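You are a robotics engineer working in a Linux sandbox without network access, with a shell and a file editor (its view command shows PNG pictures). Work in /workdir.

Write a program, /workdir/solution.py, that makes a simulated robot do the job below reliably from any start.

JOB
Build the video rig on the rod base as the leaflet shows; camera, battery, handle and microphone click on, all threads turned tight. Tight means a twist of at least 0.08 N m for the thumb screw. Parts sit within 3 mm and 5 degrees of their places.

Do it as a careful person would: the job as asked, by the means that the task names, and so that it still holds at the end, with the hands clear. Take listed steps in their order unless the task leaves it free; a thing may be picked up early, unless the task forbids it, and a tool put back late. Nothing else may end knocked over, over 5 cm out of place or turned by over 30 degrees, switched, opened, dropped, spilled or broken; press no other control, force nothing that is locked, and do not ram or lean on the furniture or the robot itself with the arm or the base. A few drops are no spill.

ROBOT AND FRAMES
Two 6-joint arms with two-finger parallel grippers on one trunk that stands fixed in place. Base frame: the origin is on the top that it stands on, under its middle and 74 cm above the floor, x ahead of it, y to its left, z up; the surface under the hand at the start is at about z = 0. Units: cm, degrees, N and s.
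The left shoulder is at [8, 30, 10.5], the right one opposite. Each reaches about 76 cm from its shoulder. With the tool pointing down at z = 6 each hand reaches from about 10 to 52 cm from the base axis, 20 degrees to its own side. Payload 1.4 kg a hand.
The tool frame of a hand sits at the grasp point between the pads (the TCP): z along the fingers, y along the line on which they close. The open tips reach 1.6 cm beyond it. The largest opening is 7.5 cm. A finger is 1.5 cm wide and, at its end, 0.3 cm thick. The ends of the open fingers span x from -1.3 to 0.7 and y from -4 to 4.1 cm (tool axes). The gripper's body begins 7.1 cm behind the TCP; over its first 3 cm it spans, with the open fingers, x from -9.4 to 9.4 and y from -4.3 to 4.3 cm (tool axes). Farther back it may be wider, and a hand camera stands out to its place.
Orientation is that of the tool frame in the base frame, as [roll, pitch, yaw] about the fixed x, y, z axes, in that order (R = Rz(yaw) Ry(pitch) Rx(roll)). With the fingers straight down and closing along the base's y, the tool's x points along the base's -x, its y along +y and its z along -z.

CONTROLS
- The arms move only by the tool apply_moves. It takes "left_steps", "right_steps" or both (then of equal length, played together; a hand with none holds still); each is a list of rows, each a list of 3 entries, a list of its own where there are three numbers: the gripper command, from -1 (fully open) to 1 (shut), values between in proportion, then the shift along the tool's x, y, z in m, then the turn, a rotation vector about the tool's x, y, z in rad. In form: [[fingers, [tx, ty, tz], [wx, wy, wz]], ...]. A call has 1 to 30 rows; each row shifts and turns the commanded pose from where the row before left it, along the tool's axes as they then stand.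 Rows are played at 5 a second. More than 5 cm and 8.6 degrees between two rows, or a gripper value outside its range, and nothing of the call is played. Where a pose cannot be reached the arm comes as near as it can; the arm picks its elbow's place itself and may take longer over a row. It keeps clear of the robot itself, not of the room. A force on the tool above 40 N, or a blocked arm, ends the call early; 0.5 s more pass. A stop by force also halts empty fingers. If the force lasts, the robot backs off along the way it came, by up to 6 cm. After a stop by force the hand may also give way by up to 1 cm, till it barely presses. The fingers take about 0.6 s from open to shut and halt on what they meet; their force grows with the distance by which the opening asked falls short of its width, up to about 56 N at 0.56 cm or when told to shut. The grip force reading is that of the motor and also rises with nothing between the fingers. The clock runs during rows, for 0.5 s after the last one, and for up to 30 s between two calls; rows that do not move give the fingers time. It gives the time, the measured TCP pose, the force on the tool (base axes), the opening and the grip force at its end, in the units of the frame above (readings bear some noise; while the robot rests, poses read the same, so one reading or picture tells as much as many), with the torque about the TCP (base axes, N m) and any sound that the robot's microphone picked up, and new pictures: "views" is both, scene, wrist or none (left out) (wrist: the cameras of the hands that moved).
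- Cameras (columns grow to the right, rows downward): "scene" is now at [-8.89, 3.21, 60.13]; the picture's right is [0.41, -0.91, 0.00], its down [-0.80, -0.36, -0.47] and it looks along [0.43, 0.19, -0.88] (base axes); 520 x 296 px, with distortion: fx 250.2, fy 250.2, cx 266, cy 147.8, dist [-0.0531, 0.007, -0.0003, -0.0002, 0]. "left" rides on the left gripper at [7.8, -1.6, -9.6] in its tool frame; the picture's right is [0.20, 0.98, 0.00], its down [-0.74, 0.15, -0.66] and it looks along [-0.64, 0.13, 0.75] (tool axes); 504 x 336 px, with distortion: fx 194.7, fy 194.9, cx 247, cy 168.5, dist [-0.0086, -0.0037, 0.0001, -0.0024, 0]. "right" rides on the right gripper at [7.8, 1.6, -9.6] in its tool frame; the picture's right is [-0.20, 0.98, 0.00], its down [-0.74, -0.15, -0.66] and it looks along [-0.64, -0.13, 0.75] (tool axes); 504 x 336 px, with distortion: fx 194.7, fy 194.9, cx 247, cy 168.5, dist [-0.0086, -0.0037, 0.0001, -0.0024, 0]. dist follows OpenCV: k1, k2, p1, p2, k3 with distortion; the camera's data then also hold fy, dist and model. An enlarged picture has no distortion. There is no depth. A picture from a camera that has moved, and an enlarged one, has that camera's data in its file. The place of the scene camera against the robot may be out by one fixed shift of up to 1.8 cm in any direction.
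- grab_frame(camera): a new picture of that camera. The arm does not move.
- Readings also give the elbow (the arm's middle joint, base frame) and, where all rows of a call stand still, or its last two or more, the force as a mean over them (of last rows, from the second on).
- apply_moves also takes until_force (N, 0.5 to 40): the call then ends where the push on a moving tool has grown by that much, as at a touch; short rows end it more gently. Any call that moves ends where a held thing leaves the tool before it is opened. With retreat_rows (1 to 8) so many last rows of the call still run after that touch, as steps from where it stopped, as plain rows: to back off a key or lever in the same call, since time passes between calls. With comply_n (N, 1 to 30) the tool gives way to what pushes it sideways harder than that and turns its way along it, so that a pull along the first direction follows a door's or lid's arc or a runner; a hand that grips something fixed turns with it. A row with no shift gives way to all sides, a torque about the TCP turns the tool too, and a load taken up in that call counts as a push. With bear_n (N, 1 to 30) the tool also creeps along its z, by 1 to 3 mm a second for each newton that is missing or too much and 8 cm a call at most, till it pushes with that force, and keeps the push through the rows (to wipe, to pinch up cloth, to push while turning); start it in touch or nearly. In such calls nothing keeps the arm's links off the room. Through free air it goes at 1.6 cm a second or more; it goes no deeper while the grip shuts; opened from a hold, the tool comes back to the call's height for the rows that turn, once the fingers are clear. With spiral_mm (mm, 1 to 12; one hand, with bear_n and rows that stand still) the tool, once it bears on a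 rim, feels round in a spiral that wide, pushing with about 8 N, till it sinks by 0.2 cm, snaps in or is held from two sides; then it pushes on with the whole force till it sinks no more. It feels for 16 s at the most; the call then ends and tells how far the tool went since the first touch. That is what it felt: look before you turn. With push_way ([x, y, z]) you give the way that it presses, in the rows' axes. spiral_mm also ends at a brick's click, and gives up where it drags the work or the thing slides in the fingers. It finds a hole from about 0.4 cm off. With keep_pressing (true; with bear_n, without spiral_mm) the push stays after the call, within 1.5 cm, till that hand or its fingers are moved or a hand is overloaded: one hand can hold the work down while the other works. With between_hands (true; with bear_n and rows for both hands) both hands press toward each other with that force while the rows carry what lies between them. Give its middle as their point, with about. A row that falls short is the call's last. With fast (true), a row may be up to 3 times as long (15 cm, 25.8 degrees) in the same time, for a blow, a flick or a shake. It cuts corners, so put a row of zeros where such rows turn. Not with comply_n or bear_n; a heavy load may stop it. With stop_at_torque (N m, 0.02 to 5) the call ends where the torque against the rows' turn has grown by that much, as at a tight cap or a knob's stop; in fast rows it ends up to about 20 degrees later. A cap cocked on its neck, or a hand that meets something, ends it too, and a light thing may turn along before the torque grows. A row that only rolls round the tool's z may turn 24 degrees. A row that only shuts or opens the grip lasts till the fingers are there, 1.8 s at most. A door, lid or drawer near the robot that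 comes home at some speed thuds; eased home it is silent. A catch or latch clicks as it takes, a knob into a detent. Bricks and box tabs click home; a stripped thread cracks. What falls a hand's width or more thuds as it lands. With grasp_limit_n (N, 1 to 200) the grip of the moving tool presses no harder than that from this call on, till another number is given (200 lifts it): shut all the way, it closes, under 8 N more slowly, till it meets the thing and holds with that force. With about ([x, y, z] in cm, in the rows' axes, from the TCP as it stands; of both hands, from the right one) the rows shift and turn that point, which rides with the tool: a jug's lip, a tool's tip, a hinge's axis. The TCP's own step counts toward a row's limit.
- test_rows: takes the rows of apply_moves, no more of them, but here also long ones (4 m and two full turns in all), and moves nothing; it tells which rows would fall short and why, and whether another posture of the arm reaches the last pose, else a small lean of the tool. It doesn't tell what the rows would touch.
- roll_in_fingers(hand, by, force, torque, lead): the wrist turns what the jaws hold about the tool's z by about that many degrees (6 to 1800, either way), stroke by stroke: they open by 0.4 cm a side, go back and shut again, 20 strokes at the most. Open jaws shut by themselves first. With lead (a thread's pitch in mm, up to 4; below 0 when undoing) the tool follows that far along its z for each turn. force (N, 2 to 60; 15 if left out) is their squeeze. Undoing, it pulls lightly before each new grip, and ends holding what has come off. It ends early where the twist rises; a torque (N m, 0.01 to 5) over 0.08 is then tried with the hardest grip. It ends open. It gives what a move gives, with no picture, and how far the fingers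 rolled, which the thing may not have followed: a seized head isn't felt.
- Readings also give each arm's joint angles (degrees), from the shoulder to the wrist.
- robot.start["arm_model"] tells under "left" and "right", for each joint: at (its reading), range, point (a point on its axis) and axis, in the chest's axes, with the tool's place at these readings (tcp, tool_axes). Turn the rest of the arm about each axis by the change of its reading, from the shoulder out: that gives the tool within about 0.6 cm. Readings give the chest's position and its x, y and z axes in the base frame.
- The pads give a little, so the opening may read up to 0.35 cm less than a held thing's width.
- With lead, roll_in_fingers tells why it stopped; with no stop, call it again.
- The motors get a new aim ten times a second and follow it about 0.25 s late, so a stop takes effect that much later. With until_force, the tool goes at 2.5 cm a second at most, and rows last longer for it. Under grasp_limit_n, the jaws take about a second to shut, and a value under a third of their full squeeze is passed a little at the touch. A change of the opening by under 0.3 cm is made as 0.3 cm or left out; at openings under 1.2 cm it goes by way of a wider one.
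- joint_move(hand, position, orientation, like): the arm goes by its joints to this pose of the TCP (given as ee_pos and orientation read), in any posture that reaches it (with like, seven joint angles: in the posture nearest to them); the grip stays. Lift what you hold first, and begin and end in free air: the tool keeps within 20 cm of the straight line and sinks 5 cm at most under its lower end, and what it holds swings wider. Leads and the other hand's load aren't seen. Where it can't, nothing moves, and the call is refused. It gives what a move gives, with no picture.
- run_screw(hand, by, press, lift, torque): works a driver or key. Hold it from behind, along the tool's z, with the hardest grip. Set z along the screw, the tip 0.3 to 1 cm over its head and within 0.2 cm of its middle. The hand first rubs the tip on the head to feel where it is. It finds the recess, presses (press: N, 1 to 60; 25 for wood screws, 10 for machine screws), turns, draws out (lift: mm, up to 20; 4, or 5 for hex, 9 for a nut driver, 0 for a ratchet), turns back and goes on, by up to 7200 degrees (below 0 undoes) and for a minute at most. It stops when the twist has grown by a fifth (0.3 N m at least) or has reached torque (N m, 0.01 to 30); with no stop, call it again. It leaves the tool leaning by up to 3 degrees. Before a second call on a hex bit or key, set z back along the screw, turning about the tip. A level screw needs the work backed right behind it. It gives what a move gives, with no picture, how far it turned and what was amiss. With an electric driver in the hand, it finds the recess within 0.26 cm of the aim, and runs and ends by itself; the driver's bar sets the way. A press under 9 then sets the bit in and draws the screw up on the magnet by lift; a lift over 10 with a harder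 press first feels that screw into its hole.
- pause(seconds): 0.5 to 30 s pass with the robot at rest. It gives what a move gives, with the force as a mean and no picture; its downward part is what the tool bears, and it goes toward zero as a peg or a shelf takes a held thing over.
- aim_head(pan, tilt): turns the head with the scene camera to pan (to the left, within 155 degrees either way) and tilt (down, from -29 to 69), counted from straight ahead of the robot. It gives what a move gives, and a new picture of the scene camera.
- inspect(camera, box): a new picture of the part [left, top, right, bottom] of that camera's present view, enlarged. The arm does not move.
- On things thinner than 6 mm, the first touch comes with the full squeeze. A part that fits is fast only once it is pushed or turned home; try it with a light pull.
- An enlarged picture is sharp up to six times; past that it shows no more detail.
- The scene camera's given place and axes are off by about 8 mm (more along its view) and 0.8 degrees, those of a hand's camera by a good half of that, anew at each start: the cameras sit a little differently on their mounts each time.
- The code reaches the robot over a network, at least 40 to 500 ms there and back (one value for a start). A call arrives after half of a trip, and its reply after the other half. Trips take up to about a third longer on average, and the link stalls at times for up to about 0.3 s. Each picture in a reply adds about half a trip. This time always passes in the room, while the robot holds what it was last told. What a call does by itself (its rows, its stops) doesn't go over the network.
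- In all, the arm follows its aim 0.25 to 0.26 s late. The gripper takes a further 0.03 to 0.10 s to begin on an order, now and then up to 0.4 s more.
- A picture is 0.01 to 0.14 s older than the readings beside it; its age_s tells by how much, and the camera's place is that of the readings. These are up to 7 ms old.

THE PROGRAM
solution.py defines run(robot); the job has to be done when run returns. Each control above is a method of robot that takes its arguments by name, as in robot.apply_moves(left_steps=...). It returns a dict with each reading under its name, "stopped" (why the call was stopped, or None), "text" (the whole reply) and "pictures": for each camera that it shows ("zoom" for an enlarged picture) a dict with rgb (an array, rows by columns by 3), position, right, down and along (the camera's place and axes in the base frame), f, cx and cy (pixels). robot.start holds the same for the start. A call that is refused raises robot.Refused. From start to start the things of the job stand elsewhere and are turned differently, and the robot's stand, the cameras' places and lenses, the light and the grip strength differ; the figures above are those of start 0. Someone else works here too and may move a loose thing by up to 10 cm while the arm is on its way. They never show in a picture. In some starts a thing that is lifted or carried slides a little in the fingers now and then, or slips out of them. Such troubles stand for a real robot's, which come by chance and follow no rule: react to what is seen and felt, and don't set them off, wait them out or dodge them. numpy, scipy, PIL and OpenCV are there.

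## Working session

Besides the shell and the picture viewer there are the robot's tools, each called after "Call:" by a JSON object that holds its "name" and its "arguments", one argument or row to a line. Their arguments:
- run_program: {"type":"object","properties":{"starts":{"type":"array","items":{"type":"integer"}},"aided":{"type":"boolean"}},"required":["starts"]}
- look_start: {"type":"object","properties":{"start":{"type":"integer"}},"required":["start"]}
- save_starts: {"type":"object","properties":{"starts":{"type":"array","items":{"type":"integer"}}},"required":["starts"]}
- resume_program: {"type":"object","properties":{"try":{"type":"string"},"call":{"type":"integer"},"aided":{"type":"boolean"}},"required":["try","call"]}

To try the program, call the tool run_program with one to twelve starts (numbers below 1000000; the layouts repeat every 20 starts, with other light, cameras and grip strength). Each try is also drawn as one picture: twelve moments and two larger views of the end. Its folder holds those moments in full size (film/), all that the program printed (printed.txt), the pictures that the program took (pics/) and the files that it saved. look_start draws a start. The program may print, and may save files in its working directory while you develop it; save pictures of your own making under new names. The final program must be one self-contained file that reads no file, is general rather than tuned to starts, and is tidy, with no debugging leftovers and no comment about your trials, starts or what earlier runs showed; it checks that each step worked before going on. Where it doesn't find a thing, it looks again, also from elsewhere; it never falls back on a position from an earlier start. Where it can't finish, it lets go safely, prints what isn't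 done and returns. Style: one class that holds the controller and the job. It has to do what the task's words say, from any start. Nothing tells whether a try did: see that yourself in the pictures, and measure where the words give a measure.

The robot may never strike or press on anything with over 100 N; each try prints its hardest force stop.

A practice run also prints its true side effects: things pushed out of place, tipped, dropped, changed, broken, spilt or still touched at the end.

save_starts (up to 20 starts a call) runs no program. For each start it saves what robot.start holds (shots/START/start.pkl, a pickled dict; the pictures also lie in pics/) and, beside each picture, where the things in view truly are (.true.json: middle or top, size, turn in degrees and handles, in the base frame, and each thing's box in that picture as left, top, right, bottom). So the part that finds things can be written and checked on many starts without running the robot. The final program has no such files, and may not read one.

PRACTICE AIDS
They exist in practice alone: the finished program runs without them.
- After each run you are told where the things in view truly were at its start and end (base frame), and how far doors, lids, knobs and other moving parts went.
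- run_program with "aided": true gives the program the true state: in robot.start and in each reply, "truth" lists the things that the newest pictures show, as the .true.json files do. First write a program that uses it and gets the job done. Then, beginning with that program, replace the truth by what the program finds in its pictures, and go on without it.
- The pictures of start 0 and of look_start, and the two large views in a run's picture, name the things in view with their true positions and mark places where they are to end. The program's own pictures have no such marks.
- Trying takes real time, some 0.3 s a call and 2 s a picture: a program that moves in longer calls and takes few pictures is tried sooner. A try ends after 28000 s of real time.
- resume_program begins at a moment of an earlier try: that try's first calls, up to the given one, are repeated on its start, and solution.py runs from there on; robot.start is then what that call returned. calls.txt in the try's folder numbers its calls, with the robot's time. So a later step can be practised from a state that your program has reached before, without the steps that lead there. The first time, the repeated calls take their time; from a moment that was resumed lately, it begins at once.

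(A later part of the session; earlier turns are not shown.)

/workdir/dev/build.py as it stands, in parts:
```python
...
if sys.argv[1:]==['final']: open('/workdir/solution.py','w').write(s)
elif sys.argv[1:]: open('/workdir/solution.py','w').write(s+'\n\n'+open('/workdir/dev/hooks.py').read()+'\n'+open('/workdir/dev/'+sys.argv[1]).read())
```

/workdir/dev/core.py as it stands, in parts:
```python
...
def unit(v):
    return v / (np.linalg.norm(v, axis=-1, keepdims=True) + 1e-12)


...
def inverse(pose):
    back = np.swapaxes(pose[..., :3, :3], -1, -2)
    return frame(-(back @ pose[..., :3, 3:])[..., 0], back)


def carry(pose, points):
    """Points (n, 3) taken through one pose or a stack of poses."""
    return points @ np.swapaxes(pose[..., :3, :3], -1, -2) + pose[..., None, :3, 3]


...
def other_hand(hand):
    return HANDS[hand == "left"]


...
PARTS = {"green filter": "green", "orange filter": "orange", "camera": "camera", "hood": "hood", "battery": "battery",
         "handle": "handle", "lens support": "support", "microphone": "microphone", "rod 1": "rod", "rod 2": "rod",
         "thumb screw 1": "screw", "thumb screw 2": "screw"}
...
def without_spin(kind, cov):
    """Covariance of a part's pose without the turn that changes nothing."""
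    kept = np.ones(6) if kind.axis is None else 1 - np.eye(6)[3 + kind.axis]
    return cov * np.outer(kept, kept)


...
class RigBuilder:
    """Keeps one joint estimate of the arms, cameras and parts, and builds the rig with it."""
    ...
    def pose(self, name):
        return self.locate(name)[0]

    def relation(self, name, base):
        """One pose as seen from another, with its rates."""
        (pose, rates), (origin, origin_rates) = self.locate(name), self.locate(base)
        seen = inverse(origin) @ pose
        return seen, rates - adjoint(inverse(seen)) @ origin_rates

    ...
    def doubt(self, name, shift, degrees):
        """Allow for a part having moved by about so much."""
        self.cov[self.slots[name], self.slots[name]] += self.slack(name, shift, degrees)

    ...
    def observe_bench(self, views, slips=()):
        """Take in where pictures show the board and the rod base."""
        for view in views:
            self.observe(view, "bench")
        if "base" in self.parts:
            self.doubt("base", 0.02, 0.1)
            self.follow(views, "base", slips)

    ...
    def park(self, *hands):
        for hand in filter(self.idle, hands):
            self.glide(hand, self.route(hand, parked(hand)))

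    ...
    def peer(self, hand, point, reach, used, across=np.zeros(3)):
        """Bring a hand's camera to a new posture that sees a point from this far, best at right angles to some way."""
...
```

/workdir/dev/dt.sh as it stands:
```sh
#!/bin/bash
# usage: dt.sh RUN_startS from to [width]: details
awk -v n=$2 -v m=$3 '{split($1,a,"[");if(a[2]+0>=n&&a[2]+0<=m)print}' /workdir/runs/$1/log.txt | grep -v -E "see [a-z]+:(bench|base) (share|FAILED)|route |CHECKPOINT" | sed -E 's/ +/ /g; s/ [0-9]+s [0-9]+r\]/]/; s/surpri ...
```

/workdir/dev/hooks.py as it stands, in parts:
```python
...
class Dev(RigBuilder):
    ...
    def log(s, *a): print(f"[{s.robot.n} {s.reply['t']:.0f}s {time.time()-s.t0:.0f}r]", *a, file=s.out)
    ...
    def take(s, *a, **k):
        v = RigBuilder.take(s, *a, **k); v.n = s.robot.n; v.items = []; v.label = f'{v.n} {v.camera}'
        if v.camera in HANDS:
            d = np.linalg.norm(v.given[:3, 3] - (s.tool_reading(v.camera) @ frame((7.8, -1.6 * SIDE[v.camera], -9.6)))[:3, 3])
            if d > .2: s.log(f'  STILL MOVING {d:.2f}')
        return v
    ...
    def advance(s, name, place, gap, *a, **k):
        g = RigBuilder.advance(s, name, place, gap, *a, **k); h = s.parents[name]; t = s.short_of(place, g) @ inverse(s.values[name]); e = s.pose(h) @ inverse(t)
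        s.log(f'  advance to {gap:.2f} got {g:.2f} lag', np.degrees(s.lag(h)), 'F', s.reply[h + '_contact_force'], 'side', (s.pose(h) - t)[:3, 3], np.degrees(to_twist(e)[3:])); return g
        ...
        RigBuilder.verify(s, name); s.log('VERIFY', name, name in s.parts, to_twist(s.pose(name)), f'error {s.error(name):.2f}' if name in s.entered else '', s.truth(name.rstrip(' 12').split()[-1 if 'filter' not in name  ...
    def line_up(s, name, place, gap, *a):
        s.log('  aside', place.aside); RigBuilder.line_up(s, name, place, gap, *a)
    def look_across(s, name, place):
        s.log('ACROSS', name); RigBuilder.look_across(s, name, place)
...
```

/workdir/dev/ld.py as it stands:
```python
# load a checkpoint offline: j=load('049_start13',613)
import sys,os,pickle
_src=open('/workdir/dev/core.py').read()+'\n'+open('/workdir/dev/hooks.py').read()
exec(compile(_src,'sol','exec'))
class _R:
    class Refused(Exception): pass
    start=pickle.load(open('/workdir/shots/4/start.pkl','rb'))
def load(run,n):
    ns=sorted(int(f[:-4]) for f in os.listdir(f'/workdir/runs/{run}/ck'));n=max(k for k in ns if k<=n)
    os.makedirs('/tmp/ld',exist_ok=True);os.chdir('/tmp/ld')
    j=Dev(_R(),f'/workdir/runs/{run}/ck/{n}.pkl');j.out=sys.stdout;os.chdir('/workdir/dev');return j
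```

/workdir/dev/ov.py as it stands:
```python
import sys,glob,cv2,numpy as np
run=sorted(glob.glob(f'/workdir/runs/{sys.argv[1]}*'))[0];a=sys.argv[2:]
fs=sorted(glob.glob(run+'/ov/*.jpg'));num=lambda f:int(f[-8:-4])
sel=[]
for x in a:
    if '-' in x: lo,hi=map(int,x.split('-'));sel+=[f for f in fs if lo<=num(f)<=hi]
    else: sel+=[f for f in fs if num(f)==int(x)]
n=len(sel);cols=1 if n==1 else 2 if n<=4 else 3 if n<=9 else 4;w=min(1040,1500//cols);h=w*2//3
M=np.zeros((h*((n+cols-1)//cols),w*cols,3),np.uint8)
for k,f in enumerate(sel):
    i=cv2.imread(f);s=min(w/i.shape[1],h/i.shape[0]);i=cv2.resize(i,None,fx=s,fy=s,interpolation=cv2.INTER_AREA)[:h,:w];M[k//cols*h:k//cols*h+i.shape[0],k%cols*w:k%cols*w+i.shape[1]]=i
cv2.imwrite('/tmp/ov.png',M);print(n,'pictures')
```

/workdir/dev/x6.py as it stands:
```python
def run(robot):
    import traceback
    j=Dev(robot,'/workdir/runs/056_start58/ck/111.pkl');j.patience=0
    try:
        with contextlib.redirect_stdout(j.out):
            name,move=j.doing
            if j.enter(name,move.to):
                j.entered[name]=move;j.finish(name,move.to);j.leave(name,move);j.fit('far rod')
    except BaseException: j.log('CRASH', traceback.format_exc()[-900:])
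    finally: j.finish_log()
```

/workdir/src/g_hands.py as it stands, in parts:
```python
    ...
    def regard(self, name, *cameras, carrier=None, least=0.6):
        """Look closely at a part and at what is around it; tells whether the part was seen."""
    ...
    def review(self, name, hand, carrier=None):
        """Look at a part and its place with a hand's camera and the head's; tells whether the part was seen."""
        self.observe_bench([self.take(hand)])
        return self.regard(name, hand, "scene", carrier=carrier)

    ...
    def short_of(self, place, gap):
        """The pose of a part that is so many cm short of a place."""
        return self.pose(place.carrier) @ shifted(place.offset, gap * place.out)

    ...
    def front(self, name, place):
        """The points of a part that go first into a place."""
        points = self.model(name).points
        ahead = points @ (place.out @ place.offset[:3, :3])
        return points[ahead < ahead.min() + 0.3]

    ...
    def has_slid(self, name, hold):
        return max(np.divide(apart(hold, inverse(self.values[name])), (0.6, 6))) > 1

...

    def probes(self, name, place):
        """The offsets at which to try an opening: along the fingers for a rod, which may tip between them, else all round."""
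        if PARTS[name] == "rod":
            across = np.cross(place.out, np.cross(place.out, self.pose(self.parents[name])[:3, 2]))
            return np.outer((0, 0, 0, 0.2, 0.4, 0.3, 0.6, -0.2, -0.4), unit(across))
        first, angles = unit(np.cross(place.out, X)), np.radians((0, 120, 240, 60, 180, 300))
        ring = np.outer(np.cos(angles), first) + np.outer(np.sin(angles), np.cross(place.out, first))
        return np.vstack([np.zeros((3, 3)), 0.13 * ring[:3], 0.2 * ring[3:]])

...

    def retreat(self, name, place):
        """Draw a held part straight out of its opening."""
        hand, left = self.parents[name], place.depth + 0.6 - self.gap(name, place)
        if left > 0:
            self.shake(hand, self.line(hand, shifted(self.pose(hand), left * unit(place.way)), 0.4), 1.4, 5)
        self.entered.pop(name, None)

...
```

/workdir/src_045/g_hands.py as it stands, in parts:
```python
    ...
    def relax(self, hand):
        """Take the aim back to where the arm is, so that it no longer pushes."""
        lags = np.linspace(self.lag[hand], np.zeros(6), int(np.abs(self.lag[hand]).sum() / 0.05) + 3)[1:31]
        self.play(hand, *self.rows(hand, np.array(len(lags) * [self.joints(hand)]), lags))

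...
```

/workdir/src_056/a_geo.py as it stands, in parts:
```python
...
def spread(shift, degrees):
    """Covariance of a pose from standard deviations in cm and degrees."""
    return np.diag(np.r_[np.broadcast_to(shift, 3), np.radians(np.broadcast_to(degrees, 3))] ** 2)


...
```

```bash
cd /workdir/dev; ./dt.sh 057_start58 0 999 150 | grep -v "resync\|settle" | head -110
```

```text
[111] aside [-0. 0. 0.]
[117] advance to 4.85 got 5.32 lag [0.07 0.49 -0.41 -0.85 0.57 0.16] F [-1.5, 1.6, 0.1] side [-0.26 -0.02 0.12] [0.89 0.05 0.21]
[121] see left:rod 2 share 0.81 n 93 sur 7.7 moved 0.02cm 0.4deg colour 0.46
[121] see scene:rod 2 share 0.85 n 33 sur 3.9 moved 0.03cm 0.4deg colour 0.38
[122] aside [-0. 0. 0.]
[125] advance to 4.85 got 5.51 lag [-0.12 0.17 -0.08 -1.28 0.51 -0.07] F [0.8, 0.1, 0.9] side [-0.1 -0.02 0.03] [1.24 0.32 0.33]
[129] see left:rod 2 share 0.81 n 91 sur 4.5 moved 0.02cm 0.3deg colour 0.48
[129] see scene:rod 2 share 0.88 n 33 sur 1.7 moved 0.02cm 0.3deg colour 0.39
[130] ACROSS rod 2
[136] see right:rod 2 share 0.84 n 49 sur 3.1 moved 0.17cm 1.1deg colour 0.46
[136] see left:rod 2 share 0.84 n 91 sur 4.2 moved 0.17cm 1.1deg colour 0.47
[136] see scene:rod 2 share 0.89 n 32 sur 9.7 moved 0.16cm 1.1deg colour 0.38
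[138] aside [-0. 0. 0.]
[142] advance to 4.85 got 5.44 lag [-0.18 0.31 -0.18 -0.73 0.73 0.17] F [-1.3, 3.7, -0.7] side [0.09 -0.02 0.12] [0.84 -0.14 0.7]
[146] see left:rod 2 share 0.83 n 90 sur 1.3 moved 0.08cm 0.9deg colour 0.48
[146] see scene:rod 2 share 0.88 n 30 sur 3.0 moved 0.09cm 0.9deg colour 0.38
[147] aside [-0.05 0. 0.19]
[152] advance to 4.85 got 5.42 lag [-0.21 0.23 0.02 -1.01 0.41 -0.01] F [-1.7, 2.1, -0.9] side [-0.01 -0.02 0.32] [0.84 0.16 0.48]
[156] see left:rod 2 share 0.84 n 91 sur 1.6 moved 0.02cm 0.2deg colour 0.49
[156] see scene:rod 2 share 0.88 n 33 sur 5.0 moved 0.02cm 0.2deg colour 0.39
[157] aside [-0.1 0. 0.39]
[159] advance to 4.85 got 5.31 lag [-0.01 0.31 0.13 -1.17 0.68 0.11] F [-1.6, 1.8, -0.3] side [-0.18 -0.02 0.63] [0.94 -0.06 0.35]
[163] see left:rod 2 share 0.83 n 90 sur 1.2 moved 0.07cm 0.5deg colour 0.47
[163] see scene:rod 2 share 0.90 n 34 sur 3.4 moved 0.07cm 0.5deg colour 0.39
[164] ACROSS rod 2
[170] see right:rod 2 share 0.96 n 53 sur 9.3 moved 0.31cm 2.3deg colour 0.64
[170] see left:rod 2 share 0.83 n 91 sur 1.8 moved 0.30cm 2.3deg colour 0.48
[170] see scene:rod 2 share 0.88 n 32 sur 4.4 moved 0.30cm 2.3deg colour 0.41
[172] aside [-0.08 0. 0.29]
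[178] advance to 4.85 got 5.21 lag [-0.03 0.02 0.01 -0.71 0.47 0.07] F [0.2, 0.8, -0.5] side [-0.13 -0.02 0.28] [0.79 0.09 0.28]
[182] see left:rod 2 share 0.84 n 90 sur 1.3 moved 0.13cm 1.3deg colour 0.50
[182] see scene:rod 2 share 0.88 n 31 sur 9.2 moved 0.13cm 1.3deg colour 0.41
[183] aside [-0.16 0. 0.58]
[187] advance to 4.85 got 5.35 lag [-0.04 0.4 0.13 -1.17 0.75 -0.01] F [-0.7, 1.5, 0.1] side [-0.17 -0.02 0.88] [0.93 -0.17 0.32]
[191] see left:rod 2 share 0.82 n 92 sur 0.8 moved 0.10cm 0.5deg colour 0.47
[191] see scene:rod 2 share 0.93 n 31 sur 4.2 moved 0.10cm 0.5deg colour 0.39
[192] aside [0.05 -0. -0.19]
[195] advance to 4.85 got 5.47 lag [-0.07 0.16 0.07 -1.3 0.81 0.15] F [0.1, 0.9, 0.7] side [-0.01 -0.03 -0.08] [1.27 0.06 0.52]
[199] see left:rod 2 share 0.80 n 91 sur 3.8 moved 0.01cm 0.0deg colour 0.45
[199] see scene:rod 2 share 0.92 n 33 sur 2.5 moved 0.01cm 0.0deg colour 0.39
[200] aside [0.1 -0. -0.39]
[204] advance to 4.85 got 5.55 lag [-0.22 0.31 0.13 -1.58 0.39 0.04] F [0.1, 1.2, 0.2] side [0.04 -0.02 -0.19] [1.11 0.4 0.52]
[208] see left:rod 2 share 0.80 n 92 sur 3.4 moved 0.01cm 0.1deg colour 0.46
[208] see scene:rod 2 share 0.92 n 32 sur 2.0 moved 0.01cm 0.1deg colour 0.40
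[209] CRASH Traceback (most recent call last):
 File "solution.py", line 2716, in run
 if j.enter(name,move.to):
 ~~~~~~~^^^^^^^^^^^^^^
 File "solution.py", line 2093, in enter
 raise RuntimeError(f"the {name} did not go in")
RuntimeError: the rod 2 did not go in

[209] END pics 35
```

```bash
cd /workdir/dev; cat > t63.py <<'EOF'
from ld import *
import re
run=sys.argv[1]
c=pickle.load(open(f'/workdir/runs/{run}/calls.pkl','rb'));txt=open(f'/workdir/runs/{run}/log.txt').read()
adv={int(m.group(1)):float(m.group(2)) for m in re.finditer(r'^\[(\d+) .*?\]   advance to 4.85 got (\S+)',txt,re.M)}
for n,name,k,r in c:
    T=r.get('truth') or []
    if name=='inspect' and any(n-a==4 for a in adv):
        b=[t for t in T if t['name']=='rod base'];rs=[t for t in T if t['name']=='rig rod']
        t=min(rs,key=lambda t:np.linalg.norm(np.array(t['centre'])-b[0]['centre']))
        print(n,adv[n-4],b[0]['centre'],b[0]['yaw'],{k:v for k,v in t.items() if k not in('name','box')})
EOF
python3 t63.py 057_start58; python3 ov.py 057_start58 168-192
```

```text
121 5.32 [30.0, -18.0, 2.8] -90.0 {'centre': [32.9, -2.0, 2.8], 'size': [14.0, 1.5, 1.5], 'yaw': -88.0, 'tilt': 15, 'foot_top_z': [1.4, 4.2]}
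129 5.51 [30.0, -18.0, 2.8] -90.0 {'centre': [32.9, -2.0, 2.7], 'size': [14.0, 1.5, 1.5], 'yaw': -89.0, 'tilt': 15, 'foot_top_z': [1.4, 4.1]}
146 5.44 [30.0, -18.0, 2.8] -90.0 {'centre': [33.1, -2.0, 3.0], 'size': [14.0, 1.5, 1.5], 'yaw': -88.0, 'tilt': 15, 'foot_top_z': [1.8, 4.3]}
156 5.42 [30.0, -18.0, 2.8] -90.0 {'centre': [33.1, -2.0, 3.1], 'size': [14.0, 1.5, 1.5], 'yaw': -88.0, 'tilt': 15, 'foot_top_z': [1.8, 4.4]}
163 5.31 [30.0, -18.0, 2.8] -90.0 {'centre': [33.0, -2.0, 3.4], 'size': [14.0, 1.5, 1.5], 'yaw': -88.0, 'tilt': 15, 'foot_top_z': [2.1, 4.8]}
182 5.21 [30.0, -18.0, 2.8] -90.0 {'centre': [32.8, -2.2, 3.2], 'size': [14.0, 1.5, 1.5], 'yaw': -89.0, 'tilt': 15, 'foot_top_z': [2.2, 4.3]}
191 5.35 [30.0, -18.0, 2.8] -90.0 {'centre': [32.9, -1.9, 3.6], 'size': [14.0, 1.5, 1.5], 'yaw': -88.0, 'tilt': 15, 'foot_top_z': [2.4, 4.9]}
199 5.47 [30.0, -18.0, 2.8] -90.0 {'centre': [33.0, -2.0, 2.5], 'size': [14.0, 1.5, 1.5], 'yaw': -88.0, 'tilt': 15, 'foot_top_z': [1.1, 3.8]}
208 5.55 [30.0, -18.0, 2.8] -90.0 {'centre': [33.0, -1.9, 2.5], 'size': [14.0, 1.5, 1.5], 'yaw': -89.0, 'tilt': 15, 'foot_top_z': [1.1, 3.8]}
9 pictures
```

View /tmp/ov.png

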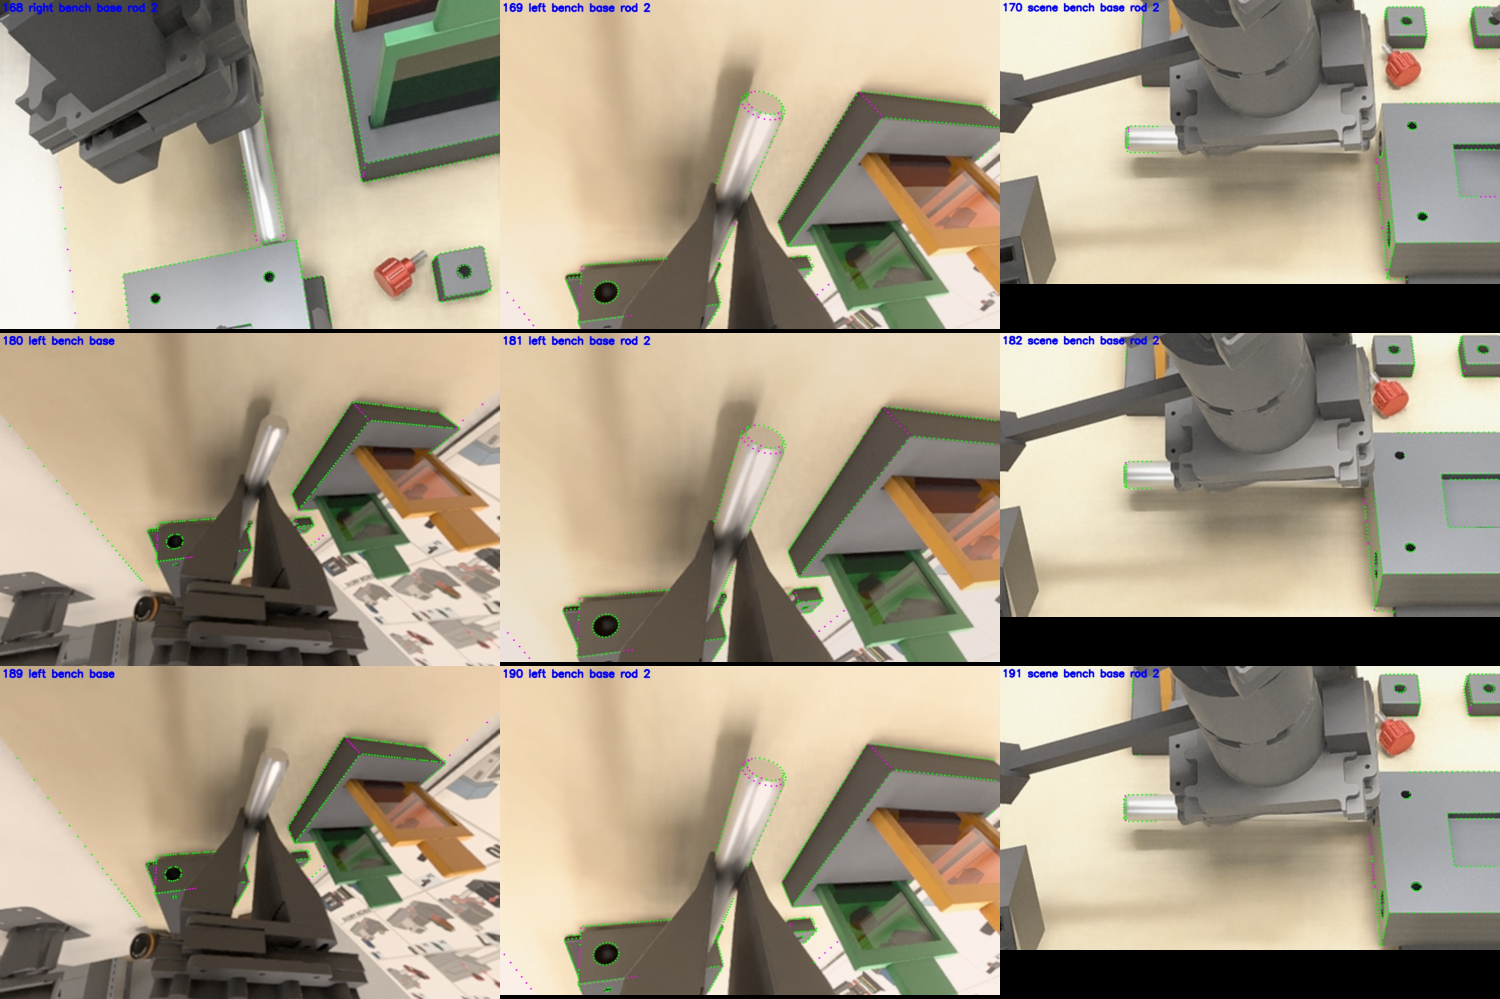

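```bash
cd /workdir/dev; python3 - <<'EOF'
from ed import sub
s=open('/workdir/src/g_hands.py').read()
a=s.index('    def probes(');b=s.index('    def retreat(')
s=s[:a]+'''    def grope(self, name, place):
        """Slide the tip of a rod, which bears lightly on the rim, round in a spiral; tells whether it dropped in."""
        for angle in np.sqrt(4 * np.pi * np.arange(45)):
            place.aside = 0.029 * angle * (np.cos(angle) * X + np.sin(angle) * Z)
            if self.advance(name, place, place.depth - 0.8, 0.2) < place.depth - 0.45:
                tip, mouth = (carry(pose, self.front(name, place)).mean(0) for pose in (self.pose(name), self.short_of(place, 0)))
                place.aside = (tip - mouth) * [1, 0, 1]
                return self.advance(name, place, place.depth - 1.5, 0.2) < place.depth - 0.85
        return False

    def enter(self, name, place):
        """Ease the front of a held part into its opening; where it catches, look again and try beside that.

        Tells whether it is in, or else has to be taken anew.
        """
        hand, hold, first = self.parents[name], inverse(self.values[name]), unit(np.cross(place.out, X))
        stages = [(0.65, min(0.3, place.depth / 4))] + [(1.3, 0.75)] * int(place.depth > 2)
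        rod = PARTS[name] == "rod" and place.final
        for attempt, radius in enumerate(3 * [0] if rod else 3 * [0] + 3 * [0.13] + 3 * [0.2]):
            angle = np.radians(120 * attempt + 60 * (attempt // 6))
            place.aside = radius * (np.cos(angle) * first + np.sin(angle) * np.cross(place.out, first))
            self.line_up(name, place, 0.35, 0.06)
            if all(self.advance(name, place, place.depth - push, 0.2) < place.depth - need for push, need in stages):
                return True
            if rod and attempt and self.grope(name, place):
                return True
            self.relax(hand)
            self.doubt(name, 0.05, 1.5)
            self.review(name, hand, place.carrier)
            self.retreat(name, place)
            if self.has_slid(name, hold):
                return False
            if attempt in (1, 4):
                self.doubt(name, 0.1, 1.0)
                self.look_across(name, place)
        raise RuntimeError(f"the {name} did not go in")

'''+s[b:]
open('/workdir/src/g_hands.py','w').write(s)
s=open('/workdir/dev/hooks.py').read()
s=s.replace("    def line_up(s, name, place, gap, *a):\n        s.log('  aside', place.aside); RigBuilder.line_up(s, name, place, gap, *a)\n","    def grope(s, name, place):\n        s.log('GROPE', name); ok = RigBuilder.grope(s, name, place); s.log('GROPED', ok, place.aside); return ok\n")
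open('/workdir/dev/hooks.py','w').write(s)
EOF
grep -n "SEAT_DEPTHS *=" ../src/*.py; python3 build.py x6.py
```

```text
../src/c_parts.py:16:SEAT_DEPTHS = {"green": 1.9, "orange": 1.9, "screw": 1.0, "microphone": 0.6}
```

Call:
{"name": "resume_program", "arguments": {
  "try": "056_start58",
  "call": 111,
  "aided": true
}}

```text
start 58: the program ran to its end; ended at 693 s after 134 calls; force stops 0; side effects: rig rod1 is still touched; picture: runs/058_start58/film.png
truly, at the start (base frame, cm): rig rod middle [27.2, 28.0, 1.5], turned -135.0 degrees; rig rod middle [40.3, 11.9, 1.5], turned 50.0 degrees; lens support middle [29.4, 1.0, 2.8], turned 140.0 degrees; matte box hood middle [21.0, 13.5, 6.1], turned -166.0 degrees; orange filter slide middle [43.0, 2.8, 5.8], turned -90.0 degrees; green filter slide middle [43.0, -2.8, 5.8], turned -90.0 degrees; thumb screw middle [40.1, -10.7, 1.8], turned -62.0 degrees; thumb screw middle [49.8, -10.2, 1.8], turned -109.0 degrees; box camera middle [22.5, -45.3, 3.6], turned -58.0 degrees; block battery middle [38.7, -49.0, 2.8], turned 176.0 degrees; top handle middle [45.1, -41.3, 2.1], turned -169.0 degrees; rig microphone middle [49.3, -31.7, 2.0], turned 2.0 degrees; blue lead middle [42.0, 36.0, 0.3]; red lead middle [42.0, 40.0, 0.3]; rod base middle [30.0, -18.0, 2.8], turned -90.0 degrees; blue plug middle [25.0, 36.0, 0.6], turned -90.0 degrees
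truly, at the end (base frame, cm): rig rod middle [27.2, 28.0, 1.5], turned -135.0 degrees; rig rod middle [31.6, -1.9, 1.8], turned -89.0 degrees; lens support middle [32.6, -39.0, 2.8], turned 60.0 degrees; matte box hood middle [21.0, 13.5, 6.1], turned -166.0 degrees; orange filter slide middle [43.0, 2.8, 5.8], turned -90.0 degrees; green filter slide middle [43.0, -2.8, 5.8], turned -90.0 degrees; thumb screw middle [40.1, -10.7, 1.8], turned -62.0 degrees; box camera middle [22.5, -45.4, 3.6], turned -57.0 degrees; block battery middle [38.7, -49.1, 2.8], turned 178.0 degrees; top handle middle [45.1, -41.3, 2.1], turned -169.0 degrees; rig microphone middle [49.3, -31.8, 2.0], turned 2.0 degrees; video rig work board middle [35.5, -11.5, 1.5], turned -90.0 degrees; rod base middle [30.0, -18.2, 2.8], turned -90.0 degrees; video rig leaflet middle [64.6, -10.2, 13.3], turned -89.0 degrees
```

```bash
cd /workdir/dev; ./dt.sh 058_start58 0 999 150 | grep -v "resync\|settle" | head -110
```

```text
[113] advance to 4.85 got 5.40 lag [-0.13 0.24 0.13 -1.24 0.47 0.06] F [-1.9, 3.1, -0.9] side [-0.02 -0.02 0.18] [0.93 0.18 0.45]
[117] see left:rod 2 share 0.80 n 89 sur 3.1 moved 0.03cm 0.3deg colour 0.47
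[117] see scene:rod 2 share 0.83 n 35 sur 7.3 moved 0.03cm 0.3deg colour 0.39
[124] advance to 4.85 got 5.28 lag [0.01 0.09 0.11 -1.12 0.48 0.01] F [-0.5, 1.0, 0.4] side [-0.13 -0.02 0.07] [1.01 0.2 0.17]
[124] GROPE rod 2
[125] advance to 4.70 got 5.28 lag [-0.06 0.13 0.06 -1.32 0.52 -0.1] F [-0.6, 1.5, 0.3] side [-0.11 -0.02 0.08] [1.22 0.26 0.2]
[126] advance to 4.70 got 5.29 lag [-0.07 0.06 0.09 -1.33 0.62 -0.11] F [-0.1, 0.7, 0.4] side [-0.18 -0.02 0.01] [1.32 0.21 0.22]
[127] advance to 4.70 got 5.28 lag [0.01 0.12 -0. -1.42 0.6 -0.14] F [-0.7, 1.8, 0.0] side [-0.18 -0.02 -0.11] [1.41 0.31 0.03]
[128] advance to 4.70 got 5.27 lag [0.06 0.1 -0.06 -1.47 0.51 0.01] F [0.8, 0.0, 0.3] side [-0.15 -0.02 -0.05] [1.43 0.47 0.06]
[129] advance to 4.70 got 5.35 lag [-0.07 -0.14 -0.2 -1.13 0.5 -0.11] F [-0.3, 1.8, -0.6] side [-0.03 -0.03 -0.08] [1.48 0.49 0.18]
[130] advance to 4.70 got 5.30 lag [-0.04 -0.37 -0.06 -1.06 0.66 0.11] F [0.4, -0.3, -0.5] side [-0.14 -0.03 -0.07] [1.52 0.41 0.39]
[131] advance to 4.70 got 5.35 lag [-0.15 -0.23 -0. -1.1 0.58 0.02] F [-0.7, 1.7, -1.2] side [-0.2 -0.02 -0.01] [1.38 0.36 0.48]
[132] advance to 4.70 got 5.32 lag [-0.06 -0.09 -0.04 -1.13 0.73 0.] F [-0.9, 2.5, -1.0] side [-0.34 -0.03 -0.09] [1.41 0.19 0.36]
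[133] advance to 4.70 got 5.28 lag [-0.01 0.24 -0.34 -0.87 0.75 0.02] F [0.3, 1.3, 0.7] side [-0.37 -0.02 -0.17] [1.19 0.01 0.27]
[134] advance to 4.70 got 5.30 lag [-0.02 0.24 -0.06 -1.35 0.61 -0.14] F [-1.5, 2.1, -0.4] side [-0.29 -0.02 -0.19] [1.32 0.21 0.09]
[135] advance to 4.70 got 5.49 lag [-0.19 0.24 -0.21 -1.41 0.39 -0.07] F [0.0, -0.4, 0.5] side [-0.07 -0.02 -0.31] [1.33 0.52 0.39]
[136] advance to 4.70 got 5.27 lag [0.09 0.16 -0.21 -1.42 0.5 0.16] F [-0.3, 0.8, -0.7] side [-0.17 -0.02 -0.29] [1.41 0.53 0.14]
[137] advance to 4.70 got 5.32 lag [0. -0.21 0.13 -1.82 0.16 -0.14] F [0.2, 1.2, -0.1] side [-0.04 -0.03 -0.28] [1.63 1. -0.06]
[138] advance to 4.70 got 5.20 lag [0.21 -0.24 -0.25 -1.36 0.37 0.02] F [0.5, 0.6, -0.6] side [-0.18 -0.03 -0.27] [1.67 0.84 -0.19]
[139] advance to 4.70 got 5.35 lag [-0.06 -0.41 -0.44 -0.95 0.12 -0.18] F [-0.9, 1.5, -1.9] side [-0. -0.03 -0.29] [1.53 0.96 0.]
[140] advance to 4.70 got 5.30 lag [-0. -0.3 -0.67 -0.66 0.23 -0.12] F [0.9, 0.5, -0.1] side [-0.17 -0.02 -0.19] [1.44 0.78 -0.02]
[141] advance to 4.70 got 5.22 lag [0.07 -0.15 -0.89 -0.26 0.45 -0.14] F [-0.5, 0.8, -1.0] side [-0.33 -0.02 -0.1] [1.32 0.4 -0.11]
[142] advance to 4.70 got 5.26 lag [-0.04 -0.34 -0.52 -0.44 0.58 -0.14] F [-0.9, 1.5, -0.2] side [-0.31 -0.02 -0.09] [1.39 0.3 0.12]
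[143] advance to 4.70 got 5.30 lag [-0.11 -0.35 -0.14 -0.91 0.43 -0.11] F [-0.7, 1.3, -1.2] side [-0.42 -0.02 -0.06] [1.38 0.48 0.25]
[144] advance to 4.70 got 5.25 lag [0.01 -0.11 -0.36 -0.84 0.5 -0.09] F [-1.7, 2.7, -0.4] side [-0.65 -0.02 -0.15] [1.35 0.37 0.07]
[145] advance to 4.70 got 5.26 lag [0.06 0.02 -0.4 -0.95 0.59 -0.08] F [-0.2, 2.2, 0.0] side [-0.74 -0.02 -0.26] [1.41 0.32 -0.01]
[146] advance to 4.70 got 5.28 lag [0.04 0.19 -0.54 -0.92 0.42 -0.09] F [-1.3, 2.7, 0.6] side [-0.73 -0.02 -0.4] [1.27 0.41 -0.03]
[147] advance to 4.70 got 5.21 lag [0.14 0.31 -0.45 -1.17 0.36 -0.1] F [-0.9, 1.9, 0.0] side [-0.76 -0.02 -0.43] [1.27 0.48 -0.24]
[148] advance to 4.70 got 5.30 lag [0.04 0.49 -1. -0.64 0.08 -0.02] F [-0.7, 2.1, -0.9] side [-0.59 -0.02 -0.66] [0.97 0.62 -0.05]
[149] advance to 4.70 got 5.23 lag [0.21 0.59 -0.98 -0.84 0.18 -0.06] F [-0.3, 1.6, -0.7] side [-0.58 -0.02 -0.61] [1.1 0.59 -0.34]
[150] advance to 4.70 got 5.24 lag [0.13 0.5 -0.85 -1.06 -0.09 -0.09] F [-1.1, 0.1, 0.1] side [-0.42 -0.02 -0.6] [1.09 0.89 -0.34]
[151] advance to 4.70 got 5.20 lag [0.27 0.17 -0.5 -1.35 0.2 0.07] F [-1.2, 2.0, -1.1] side [-0.28 -0.02 -0.56] [1.42 0.87 -0.26]
[152] advance to 4.70 got 5.28 lag [0.13 0.08 -0.6 -1.24 0.12 -0.07] F [0.1, 0.6, 0.2] side [-0.11 -0.02 -0.53] [1.48 0.96 -0.26]
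[153] advance to 4.70 got 5.24 lag [0.17 0.11 -0.94 -0.84 0.02 -0.32] F [0.7, -0.9, -0.6] side [-0.09 -0.02 -0.48] [1.41 0.93 -0.58]
[154] advance to 4.70 got 5.23 lag [0.08 0.09 -0.76 -0.81 0.03 -0.] F [-0.4, 2.3, -0.3] side [0.03 -0.02 -0.22] [1.18 0.87 -0.12]
[155] advance to 4.70 got 5.25 lag [0.12 0.16 -1.37 -0.03 0.36 -0.01] F [1.6, -0.5, 0.0] side [-0. -0.02 -0.23] [1.19 0.47 -0.12]
[156] advance to 4.70 got 5.19 lag [0.19 0.09 -1.11 -0.36 0.24 -0.04] F [0.4, 0.7, 0.2] side [-0.19 -0.02 -0.04] [1.24 0.64 -0.27]
[157] advance to 4.70 got 5.31 lag [-0.02 0.12 -1.07 -0.3 0.2 -0.18] F [0.7, -1.1, 0.0] side [-0.12 -0.02 0.11] [1.14 0.57 -0.07]
[158] advance to 4.70 got 5.16 lag [0.18 -0.02 -0.86 -0.37 0.53 0.05] F [-0.6, 1.7, -1.2] side [-0.38 -0.02 0.17] [1.29 0.35 -0.09]
[159] advance to 4.70 got 5.19 lag [0.11 0.07 -0.99 -0.09 0.68 0.04] F [-0.2, 1.0, 0.2] side [-0.44 -0.02 0.19] [1.18 0.09 0.04]
[160] advance to 4.70 got 5.22 lag [0.08 0.2 -1.08 -0.07 0.6 0.03] F [0.8, -0.8, -0.7] side [-0.62 -0.02 0.16] [1.1 0.11 0.06]
[161] advance to 4.70 got 5.25 lag [0.06 0.31 -1.17 0.08 0.7 0.01] F [0.3, 0.3, -1.0] side [-0.7 -0.02 0.1] [1.02 -0.07 0.12]
[162] advance to 4.70 got 5.22 lag [0.08 0.44 -1.07 -0.17 0.52 0.05] F [0.4, 0.9, -0.4] side [-0.89 -0.02 0.07] [0.92 0.08 0.05]
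[163] advance to 4.70 got 5.36 lag [-0.07 0.49 -1.09 -0.17 0.53 -0.1] F [-0.6, -0.7, 1.5] side [-0.78 -0.02 -0.07] [0.93 0.03 0.2]
[164] advance to 4.70 got 5.24 lag [0.13 0.5 -0.87 -0.75 0.29 -0.2] F [-1.4, 2.1, 1.0] side [-1.11 -0.02 -0.2] [1.11 0.4 -0.34]
[165] advance to 4.70 got 5.22 lag [0.25 0.75 -1.12 -0.56 0.42 0.02] F [-0.4, 0.8, -0.1] side [-1.14 -0.02 -0.31] [0.98 0.23 -0.22]
[166] advance to 4.70 got 5.24 lag [0.26 0.75 -1.35 -0.45 0.25 -0.07] F [0.2, 0.1, 0.9] side [-1.13 -0.02 -0.58] [1. 0.41 -0.36]
[167] advance to 4.70 got 5.27 lag [0.22 0.9 -1.54 -0.35 0.1 -0.1] F [-0.2, 1.4, -0.6] side [-1.04 -0.01 -0.7] [0.88 0.49 -0.4]
[168] advance to 4.70 got 5.24 lag [0.18 0.77 -1.25 -0.65 -0.08 -0.08] F [1.4, 1.0, 1.4] side [-0.89 -0.01 -0.76] [0.88 0.71 -0.4]
[169] advance to 4.70 got 5.25 lag [0.18 0.69 -0.85 -1.18 -0.04 0.] F [0.5, 1.0, 1.4] side [-0.72 -0.02 -0.69] [1.04 0.83 -0.3]
[169] GROPED False [-0.03 -0. -0.68]
[173] see left:rod 2 share 0.79 n 92 sur 10.8 moved 0.06cm 0.4deg colour 0.45
[173] see scene:rod 2 share 0.90 n 33 sur 1.9 moved 0.06cm 0.3deg colour 0.39
[174] ACROSS rod 2
[180] see right:rod 2 share 0.96 n 83 sur 2.8 moved 0.11cm 1.2deg colour 0.46
[180] see left:rod 2 share 0.77 n 92 sur 2.2 moved 0.11cm 1.2deg colour 0.48
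[180] see scene:rod 2 share 0.90 n 32 sur 1.5 moved 0.11cm 1.2deg colour 0.37
[187] advance to 4.85 got 5.51 lag [-0.29 0.01 0.37 -1.54 0.49 -0.] F [-0.2, 1.0, 1.3] side [0.06 -0.02 0.11] [1.19 0.35 0.58]
[187] GROPE rod 2
[188] advance to 4.70 got 5.47 lag [-0.31 0.17 0.25 -1.67 0.55 0.07] F [-0.7, 1.6, 0.4] side [0.02 -0.03 0.16] [1.28 0.36 0.69]
[189] advance to 4.70 got 5.50 lag [-0.25 0.29 -0.18 -1.13 0.87 -0.02] F [-1.0, 1.7, -1.0] side [-0.03 -0.03 0.05] [1.3 -0.04 0.65]
[190] advance to 4.70 got 5.52 lag [-0.39 0.09 0.36 -1.82 0.55 0.03] F [1.5, -2.0, 1.8] side [0.1 -0.03 0.01] [1.38 0.43 0.74]
[191] advance to 4.70 got 5.49 lag [-0.25 0.09 0.04 -1.53 0.48 -0.03] F [0.6, -0.1, -0.7] side [0.12 -0.03 -0.02] [1.39 0.49 0.52]
[192] advance to 4.70 got 5.45 lag [-0.13 -0.04 -0.19 -1.19 0.61 0.08] F [0.6, 1.9, 0.4] side [0.04 -0.03 -0.02] [1.45 0.42 0.54]
[193] advance to 4.70 got 5.48 lag [-0.25 -0.11 -0.12 -1.12 0.73 -0.09] F [-0.4, -0.2, -0.9] side [0.03 -0.03 0.07] [1.5 0.24 0.55]
[194] advance to 4.70 got 5.42 lag [-0.26 -0.08 -0.11 -0.89 0.8 0.02] F [1.6, -1.4, 0.0] side [-0.07 -0.03 0.05] [1.3 0.06 0.67]
[195] advance to 4.70 got 5.42 lag [-0.26 -0.08 0.35 -1.44 0.91 0.07] F [0.4, 0.4, -0.2] side [-0.13 -0.03 0.09] [1.42 0.03 0.75]
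[196] advance to 4.70 got 5.45 lag [-0.2 0.21 -0.02 -1.21 0.97 0.13] F [-1.5, 1.7, 0.2] side [-0.16 -0.03 -0.06] [1.32 -0.09 0.77]
[197] advance to 4.70 got 5.44 lag [-0.11 0.3 -0.04 -1.4 0.85 -0.03] F [0.0, 2.0, 0.4] side [-0.16 -0.03 -0.14] [1.39 0.04 0.46]
[198] advance to 4.70 got 5.46 lag [-0.15 0.17 0.24 -1.87 0.57 -0.03] F [-0.6, 1.8, -0.2] side [-0.04 -0.03 -0.18] [1.49 0.45 0.44]
[199] advance to 4.70 got 5.40 lag [0.04 0.16 0.12 -1.96 0.71 0.14] F [-0.3, 1.5, -0.7] side [-0.11 -0.03 -0.17] [1.7 0.51 0.28]
[200] advance to 4.70 got 5.38 lag [0.03 0.26 -0.38 -1.39 0.49 -0.11] F [-0.5, 1.0, 0.4] side [-0.03 -0.03 -0.18] [1.49 0.53 0.]
[201] advance to 4.70 got 5.40 lag [-0.02 0. -0.33 -1.35 0.38 -0.01] F [0.2, 0.8, -1.8] side [0.01 -0.03 -0.15] [1.54 0.74 0.16]
[202] advance to 4.70 got 5.39 lag [-0. -0.13 -0.37 -1.13 0.59 0.1] F [0.3, -0.1, -0.8] side [0.01 -0.03 -0.07] [1.6 0.56 0.3]
[203] advance to 4.70 got 5.40 lag [-0.05 -0.28 -0.37 -0.94 0.66 0.1] F [0.9, 0.0, -1.0] side [-0.03 -0.03 -0.04] [1.61 0.49 0.42]
[204] advance to 4.70 got 5.43 lag [-0.14 -0.31 -0.06 -1.21 0.61 0.07] F [-0.8, 1.7, -0.3] side [-0.09 -0.03 0.12] [1.58 0.52 0.55]
[205] advance to 4.70 got 5.42 lag [-0.18 -0.24 -0.18 -0.92 0.75 0.09] F [0.5, -1.4, -0.6] side [-0.18 -0.03 0.11] [1.46 0.26 0.65]
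[206] advance to 4.70 got 5.40 lag [-0.14 -0.29 0.19 -1.19 1.07 0.22] F [0.4, 0.3, -0.4] side [-0.24 -0.03 0.14] [1.58 0.01 0.83]
[207] advance to 4.70 got 5.39 lag [-0.14 -0.24 0.25 -1.27 1.05 0.43] F [0.4, 1.8, -1.7] side [-0.35 -0.03 0.04] [1.48 0.05 1.02]
[208] advance to 4.70 got 5.42 lag [-0.19 0.09 -0.12 -0.96 0.93 0.2] F [0.5, 1.7, 0.5] side [-0.37 -0.03 -0.07] [1.26 -0.07 0.81]
[209] advance to 4.70 got 5.39 lag [-0.09 0.21 -0.01 -1.25 0.96 0.34] F [0.9, -0.4, 1.2] side [-0.43 -0.03 -0.13] [1.29 -0.03 0.82]
[210] advance to 4.70 got 5.36 lag [0.02 0.35 -0.19 -1.27 1. 0.4] F [0.2, 1.4, 1.2] side [-0.48 -0.03 -0.27] [1.34 -0.01 0.67]
[211] advance to 4.70 got 5.31 lag [0.12 0.56 -0.93 -0.61 0.83 0.46] F [0.2, 0.4, 0.4] side [-0.53 -0.02 -0.54] [1.13 0.05 0.48]
[213] advance to 4.70 got 5.30 lag [0.22 0.21 -0.37 -1.55 0.53 0.38] F [-1.6, 2.3, -0.8] side [-0.54 -0.03 -0.62] [1.56 0.71 0.19]
[214] advance to 4.70 got 5.36 lag [0.2 0.12 -0.36 -1.73 0.42 0.35] F [-0.6, 0.0, 0.0] side [-0.43 -0.03 -0.66] [1.71 0.94 0.15]
[215] advance to 4.70 got 5.33 lag [0.29 0.13 -0.52 -1.62 0.37 0.39] F [-1.2, 1.6, -0.8] side [-0.37 -0.03 -0.63] [1.7 1.02 0.08]
[216] advance to 4.70 got 5.32 lag [0.4 0.07 -0.61 -1.6 0.4 0.43] F [0.1, 0.9, -0.1] side [-0.34 -0.03 -0.57] [1.81 1.08 0.02]
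[218] advance to 4.70 got 5.34 lag [0.4 -0.06 -0.83 -1.3 0.41 0.43] F [-1.8, 4.7, -2.1] side [-0.28 -0.03 -0.57] [1.86 1.11 0.02]
[219] advance to 4.70 got 5.35 lag [0.27 -0.29 -0.49 -1.66 0.22 0.4] F [-2.2, 3.1, -1.7] side [-0.25 -0.04 -0.41] [1.94 1.39 0.07]
[220] advance to 4.70 got 5.31 lag [0.23 -0.28 -0.57 -1.33 0.29 0.32] F [-0.1, 0.3, -1.1] side [-0.21 -0.03 -0.25] [1.8 1.16 0.05]
[221] advance to 4.70 got 5.28 lag [0.27 -0.31 -0.62 -1.09 0.53 0.31] F [-0.9, 1.1, -1.7] side [-0.26 -0.03 -0.12] [1.82 0.89 0.07]
[222] advance to 4.70 got 5.25 lag [0.21 -0.17 -0.47 -1.12 0.6 0.46] F [-0.6, 1.0, -1.1] side [-0.32 -0.03 0.14] [1.62 0.7 0.3]
[223] advance to 4.70 got 5.25 lag [0.2 -0.18 -0.44 -0.98 0.81 0.35] F [-0.7, 1.4, -0.8] side [-0.39 -0.03 0.22] [1.64 0.42 0.27]
[224] advance to 4.70 got 5.23 lag [0.19 0. -0.84 -0.35 0.97 0.46] F [0.5, 0.4, -0.4] side [-0.5 -0.03 0.19] [1.38 0.08 0.43]
[225] advance to 4.70 got 5.26 lag [0.16 0.02 -0.87 -0.27 1.16 0.54] F [0.7, 1.0, -0.1] side [-0.61 -0.03 0.15] [1.41 -0.1 0.59]
[226] advance to 4.70 got 5.24 lag [0.14 0. -0.78 -0.18 1.32 0.61] F [-0.1, 0.8, -1.4] side [-0.66 -0.03 0.09] [1.35 -0.31 0.74]
[227] advance to 4.70 got 5.29 lag [0.03 0.07 -0.59 -0.31 1.29 0.57] F [1.8, -0.5, 0.1] side [-0.63 -0.02 0.07] [1.24 -0.37 0.89]
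[228] advance to 4.70 got 5.29 lag [0.06 0.32 -0.65 -0.26 1.48 0.7] F [1.2, 0.6, -0.6] side [-0.67 -0.02 0.05] [1.12 -0.62 1.03]
[230] advance to 4.70 got 5.29 lag [0.03 0.48 -0.63 -0.3 1.44 0.68] F [-0.4, 3.1, -2.7] side [-0.66 -0.02 -0.02] [0.99 -0.68 1.05]
[232] advance to 4.70 got 5.26 lag [0.18 0.45 -0.57 -0.71 1.31 0.77] F [1.6, 0.6, -0.6] side [-0.86 -0.02 -0.22] [1.2 -0.35 0.84]
[234] advance to 4.70 got 5.28 lag [0.16 0.59 -0.98 -0.5 0.86 0.47] F [-0.4, 1.6, -0.4] side [-0.91 -0.02 -0.5] [1.08 -0.02 0.44]
[236] advance to 4.70 got 5.28 lag [0.31 0.45 -0.72 -1.26 0.45 0.56] F [0.5, 1.7, 0.4] side [-1.06 -0.02 -0.68] [1.34 0.69 0.24]
[238] advance to 4.70 got 5.34 lag [0.4 0.61 -1.1 -1.22 0.25 0.49] F [-1.2, 1.4, 0.2] side [-1.09 -0.02 -0.84] [1.38 0.92 0.03]
[240] advance to 4.70 got 5.29 lag [0.53 0.7 -1.35 -1.01 0.18 0.58] F [-0.1, 1.5, 0.7] side [-1.03 -0.02 -0.94] [1.28 0.97 -0.04]
[240] GROPED False [-0.03 -0. -0.68]
[244] see left:rod 2 share 0.77 n 92 sur 1.9 moved 0.07cm 1.3deg colour 0.47
[244] see scene:rod 2 share 0.94 n 32 sur 2.1 moved 0.06cm 1.3deg colour 0.38
[245] CRASH Traceback (most recent call last):
 File "solution.py", line 2721, in run
 if j.enter(name,move.to):
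```

```bash
cd /workdir/dev; python3 - <<'EOF'
from ed import sub
s=open('/workdir/src/g_hands.py').read();old=open('/workdir/src_056/g_hands.py').read()
a=s.index('    def grope(');b=s.index('    def retreat(')
s=s[:a]+'''    def sight_tip(self, name, place):
        """Find the tip of a held rod with the other hand's camera from two sides, as its own camera can't tell its height."""
        hand, slot, along, used = other_hand(self.parents[name]), self.slots[name], Z, []
        tip = carry(self.pose(name), self.front(name, place)).mean(0)
        self.cov[slot, slot] += without_spin(self.parts[name], spread(0.2, 2.0))
        for _ in range(2):
            if any(self.peer(hand, tip, reach, used, along) for reach in (23, 28, 33)):
                self.observe_bench([self.take(hand)])
                self.regard(name, hand, "scene", carrier=place.carrier)
                along = unit((tip - self.pose(hand + " camera")[:3, 3]) * [1, 0, 1])
        self.park(hand)

'''+old[old.index('    def enter('):old.index('    def retreat(')]+s[b:]
s=s.replace('''            if attempt in (1, 4):
                self.doubt(name, 0.1, 1.0)
''','''            if PARTS[name] == "rod":
                self.sight_tip(name, place)
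            elif attempt in (1, 4):
                self.doubt(name, 0.1, 1.0)
''')
open('/workdir/src/g_hands.py','w').write(s)
s=open('/workdir/dev/hooks.py').read()
s=s.replace("    def grope(s, name, place):\n        s.log('GROPE', name); ok = RigBuilder.grope(s, name, place); s.log('GROPED', ok, place.aside); return ok\n","""    def sight_tip(s, name, place):
        s.log('SIGHT', name); RigBuilder.sight_tip(s, name, place); P = s.relation(name, 'base')[0]; a = P[:3, 1] * np.sign(P[1, 1])
        s.log('SIGHTED', P[:3, 3], np.degrees([-a[0], a[2]]), 'tip', carry(P, s.front(name, place)).mean(0))
""")
open('/workdir/dev/hooks.py','w').write(s)
EOF
grep -n "def without_spin" -A10 ../src/*.py; grep -n "^def spread" -A5 ../src/a_geo.py; python3 build.py x6.py
```

```text
../src/c_parts.py:137:def without_spin(kind, cov):
../src/c_parts.py-138-    """Covariance of a part's pose without the turn that changes nothing."""
../src/c_parts.py-139-    kept = np.ones(6) if kind.axis is None else 1 - np.eye(6)[3 + kind.axis]
../src/c_parts.py-140-    return cov * np.outer(kept, kept)
../src/c_parts.py-141-
../src/c_parts.py-142-
../src/c_parts.py-143-def looseness(kind, pose, shift, degrees):
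../src/c_parts.py-144-    return without_spin(kind, about_middle(kind.model, pose, shift, degrees))
../src/c_parts.py-145-
../src/c_parts.py-146-
../src/c_parts.py-147-def rod_kind():
89:def spread(shift, degrees):
90-    """Covariance of a pose from standard deviations in cm and degrees."""
91-    return np.diag(np.r_[np.broadcast_to(shift, 3), np.radians(np.broadcast_to(degrees, 3))] ** 2)
92-
93-
94-# ---------------------------------------------------------------- shapes
```

Call:
{"name": "resume_program", "arguments": {
  "try": "056_start58",
  "call": 111,
  "aided": true
}}

```text
start 58: the program ran to its end; ended at 497 s after 63 calls; force stops 0; side effects: none; picture: runs/059_start58/film.png
truly, at the start (base frame, cm): rig rod middle [27.2, 28.0, 1.5], turned -135.0 degrees; rig rod middle [40.3, 11.9, 1.5], turned 50.0 degrees; lens support middle [29.4, 1.0, 2.8], turned 140.0 degrees; matte box hood middle [21.0, 13.5, 6.1], turned -166.0 degrees; orange filter slide middle [43.0, 2.8, 5.8], turned -90.0 degrees; green filter slide middle [43.0, -2.8, 5.8], turned -90.0 degrees; thumb screw middle [40.1, -10.7, 1.8], turned -62.0 degrees; thumb screw middle [49.8, -10.2, 1.8], turned -109.0 degrees; box camera middle [22.5, -45.3, 3.6], turned -58.0 degrees; block battery middle [38.7, -49.0, 2.8], turned 176.0 degrees; top handle middle [45.1, -41.3, 2.1], turned -169.0 degrees; rig microphone middle [49.3, -31.7, 2.0], turned 2.0 degrees; blue lead middle [42.0, 36.0, 0.3]; red lead middle [42.0, 40.0, 0.3]; rod base middle [30.0, -18.0, 2.8], turned -90.0 degrees; blue plug middle [25.0, 36.0, 0.6], turned -90.0 degrees
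truly, at the end (base frame, cm): rig rod middle [27.2, 28.0, 1.5], turned -135.0 degrees; rig rod middle [33.0, -7.5, 3.0], turned -90.0 degrees; lens support middle [32.6, -38.9, 2.8], turned 60.0 degrees; matte box hood middle [21.0, 13.5, 6.1], turned -166.0 degrees; orange filter slide middle [43.0, 2.8, 5.8], turned -90.0 degrees; green filter slide middle [43.0, -2.8, 5.8], turned -90.0 degrees; thumb screw middle [40.1, -10.7, 1.8], turned -62.0 degrees; thumb screw middle [49.8, -10.2, 1.8], turned -109.0 degrees; box camera middle [22.5, -45.3, 3.6], turned -57.0 degrees; block battery middle [38.7, -49.0, 2.8], turned 177.0 degrees; top handle middle [45.1, -41.3, 2.1], turned -169.0 degrees; rig microphone middle [49.3, -31.7, 2.0], turned 2.0 degrees; video rig work board middle [35.5, -11.5, 1.5], turned -90.0 degrees; rod base middle [30.0, -18.0, 2.8], turned -90.0 degrees; video rig leaflet middle [64.6, -10.2, 13.3], turned -89.0 degrees
```

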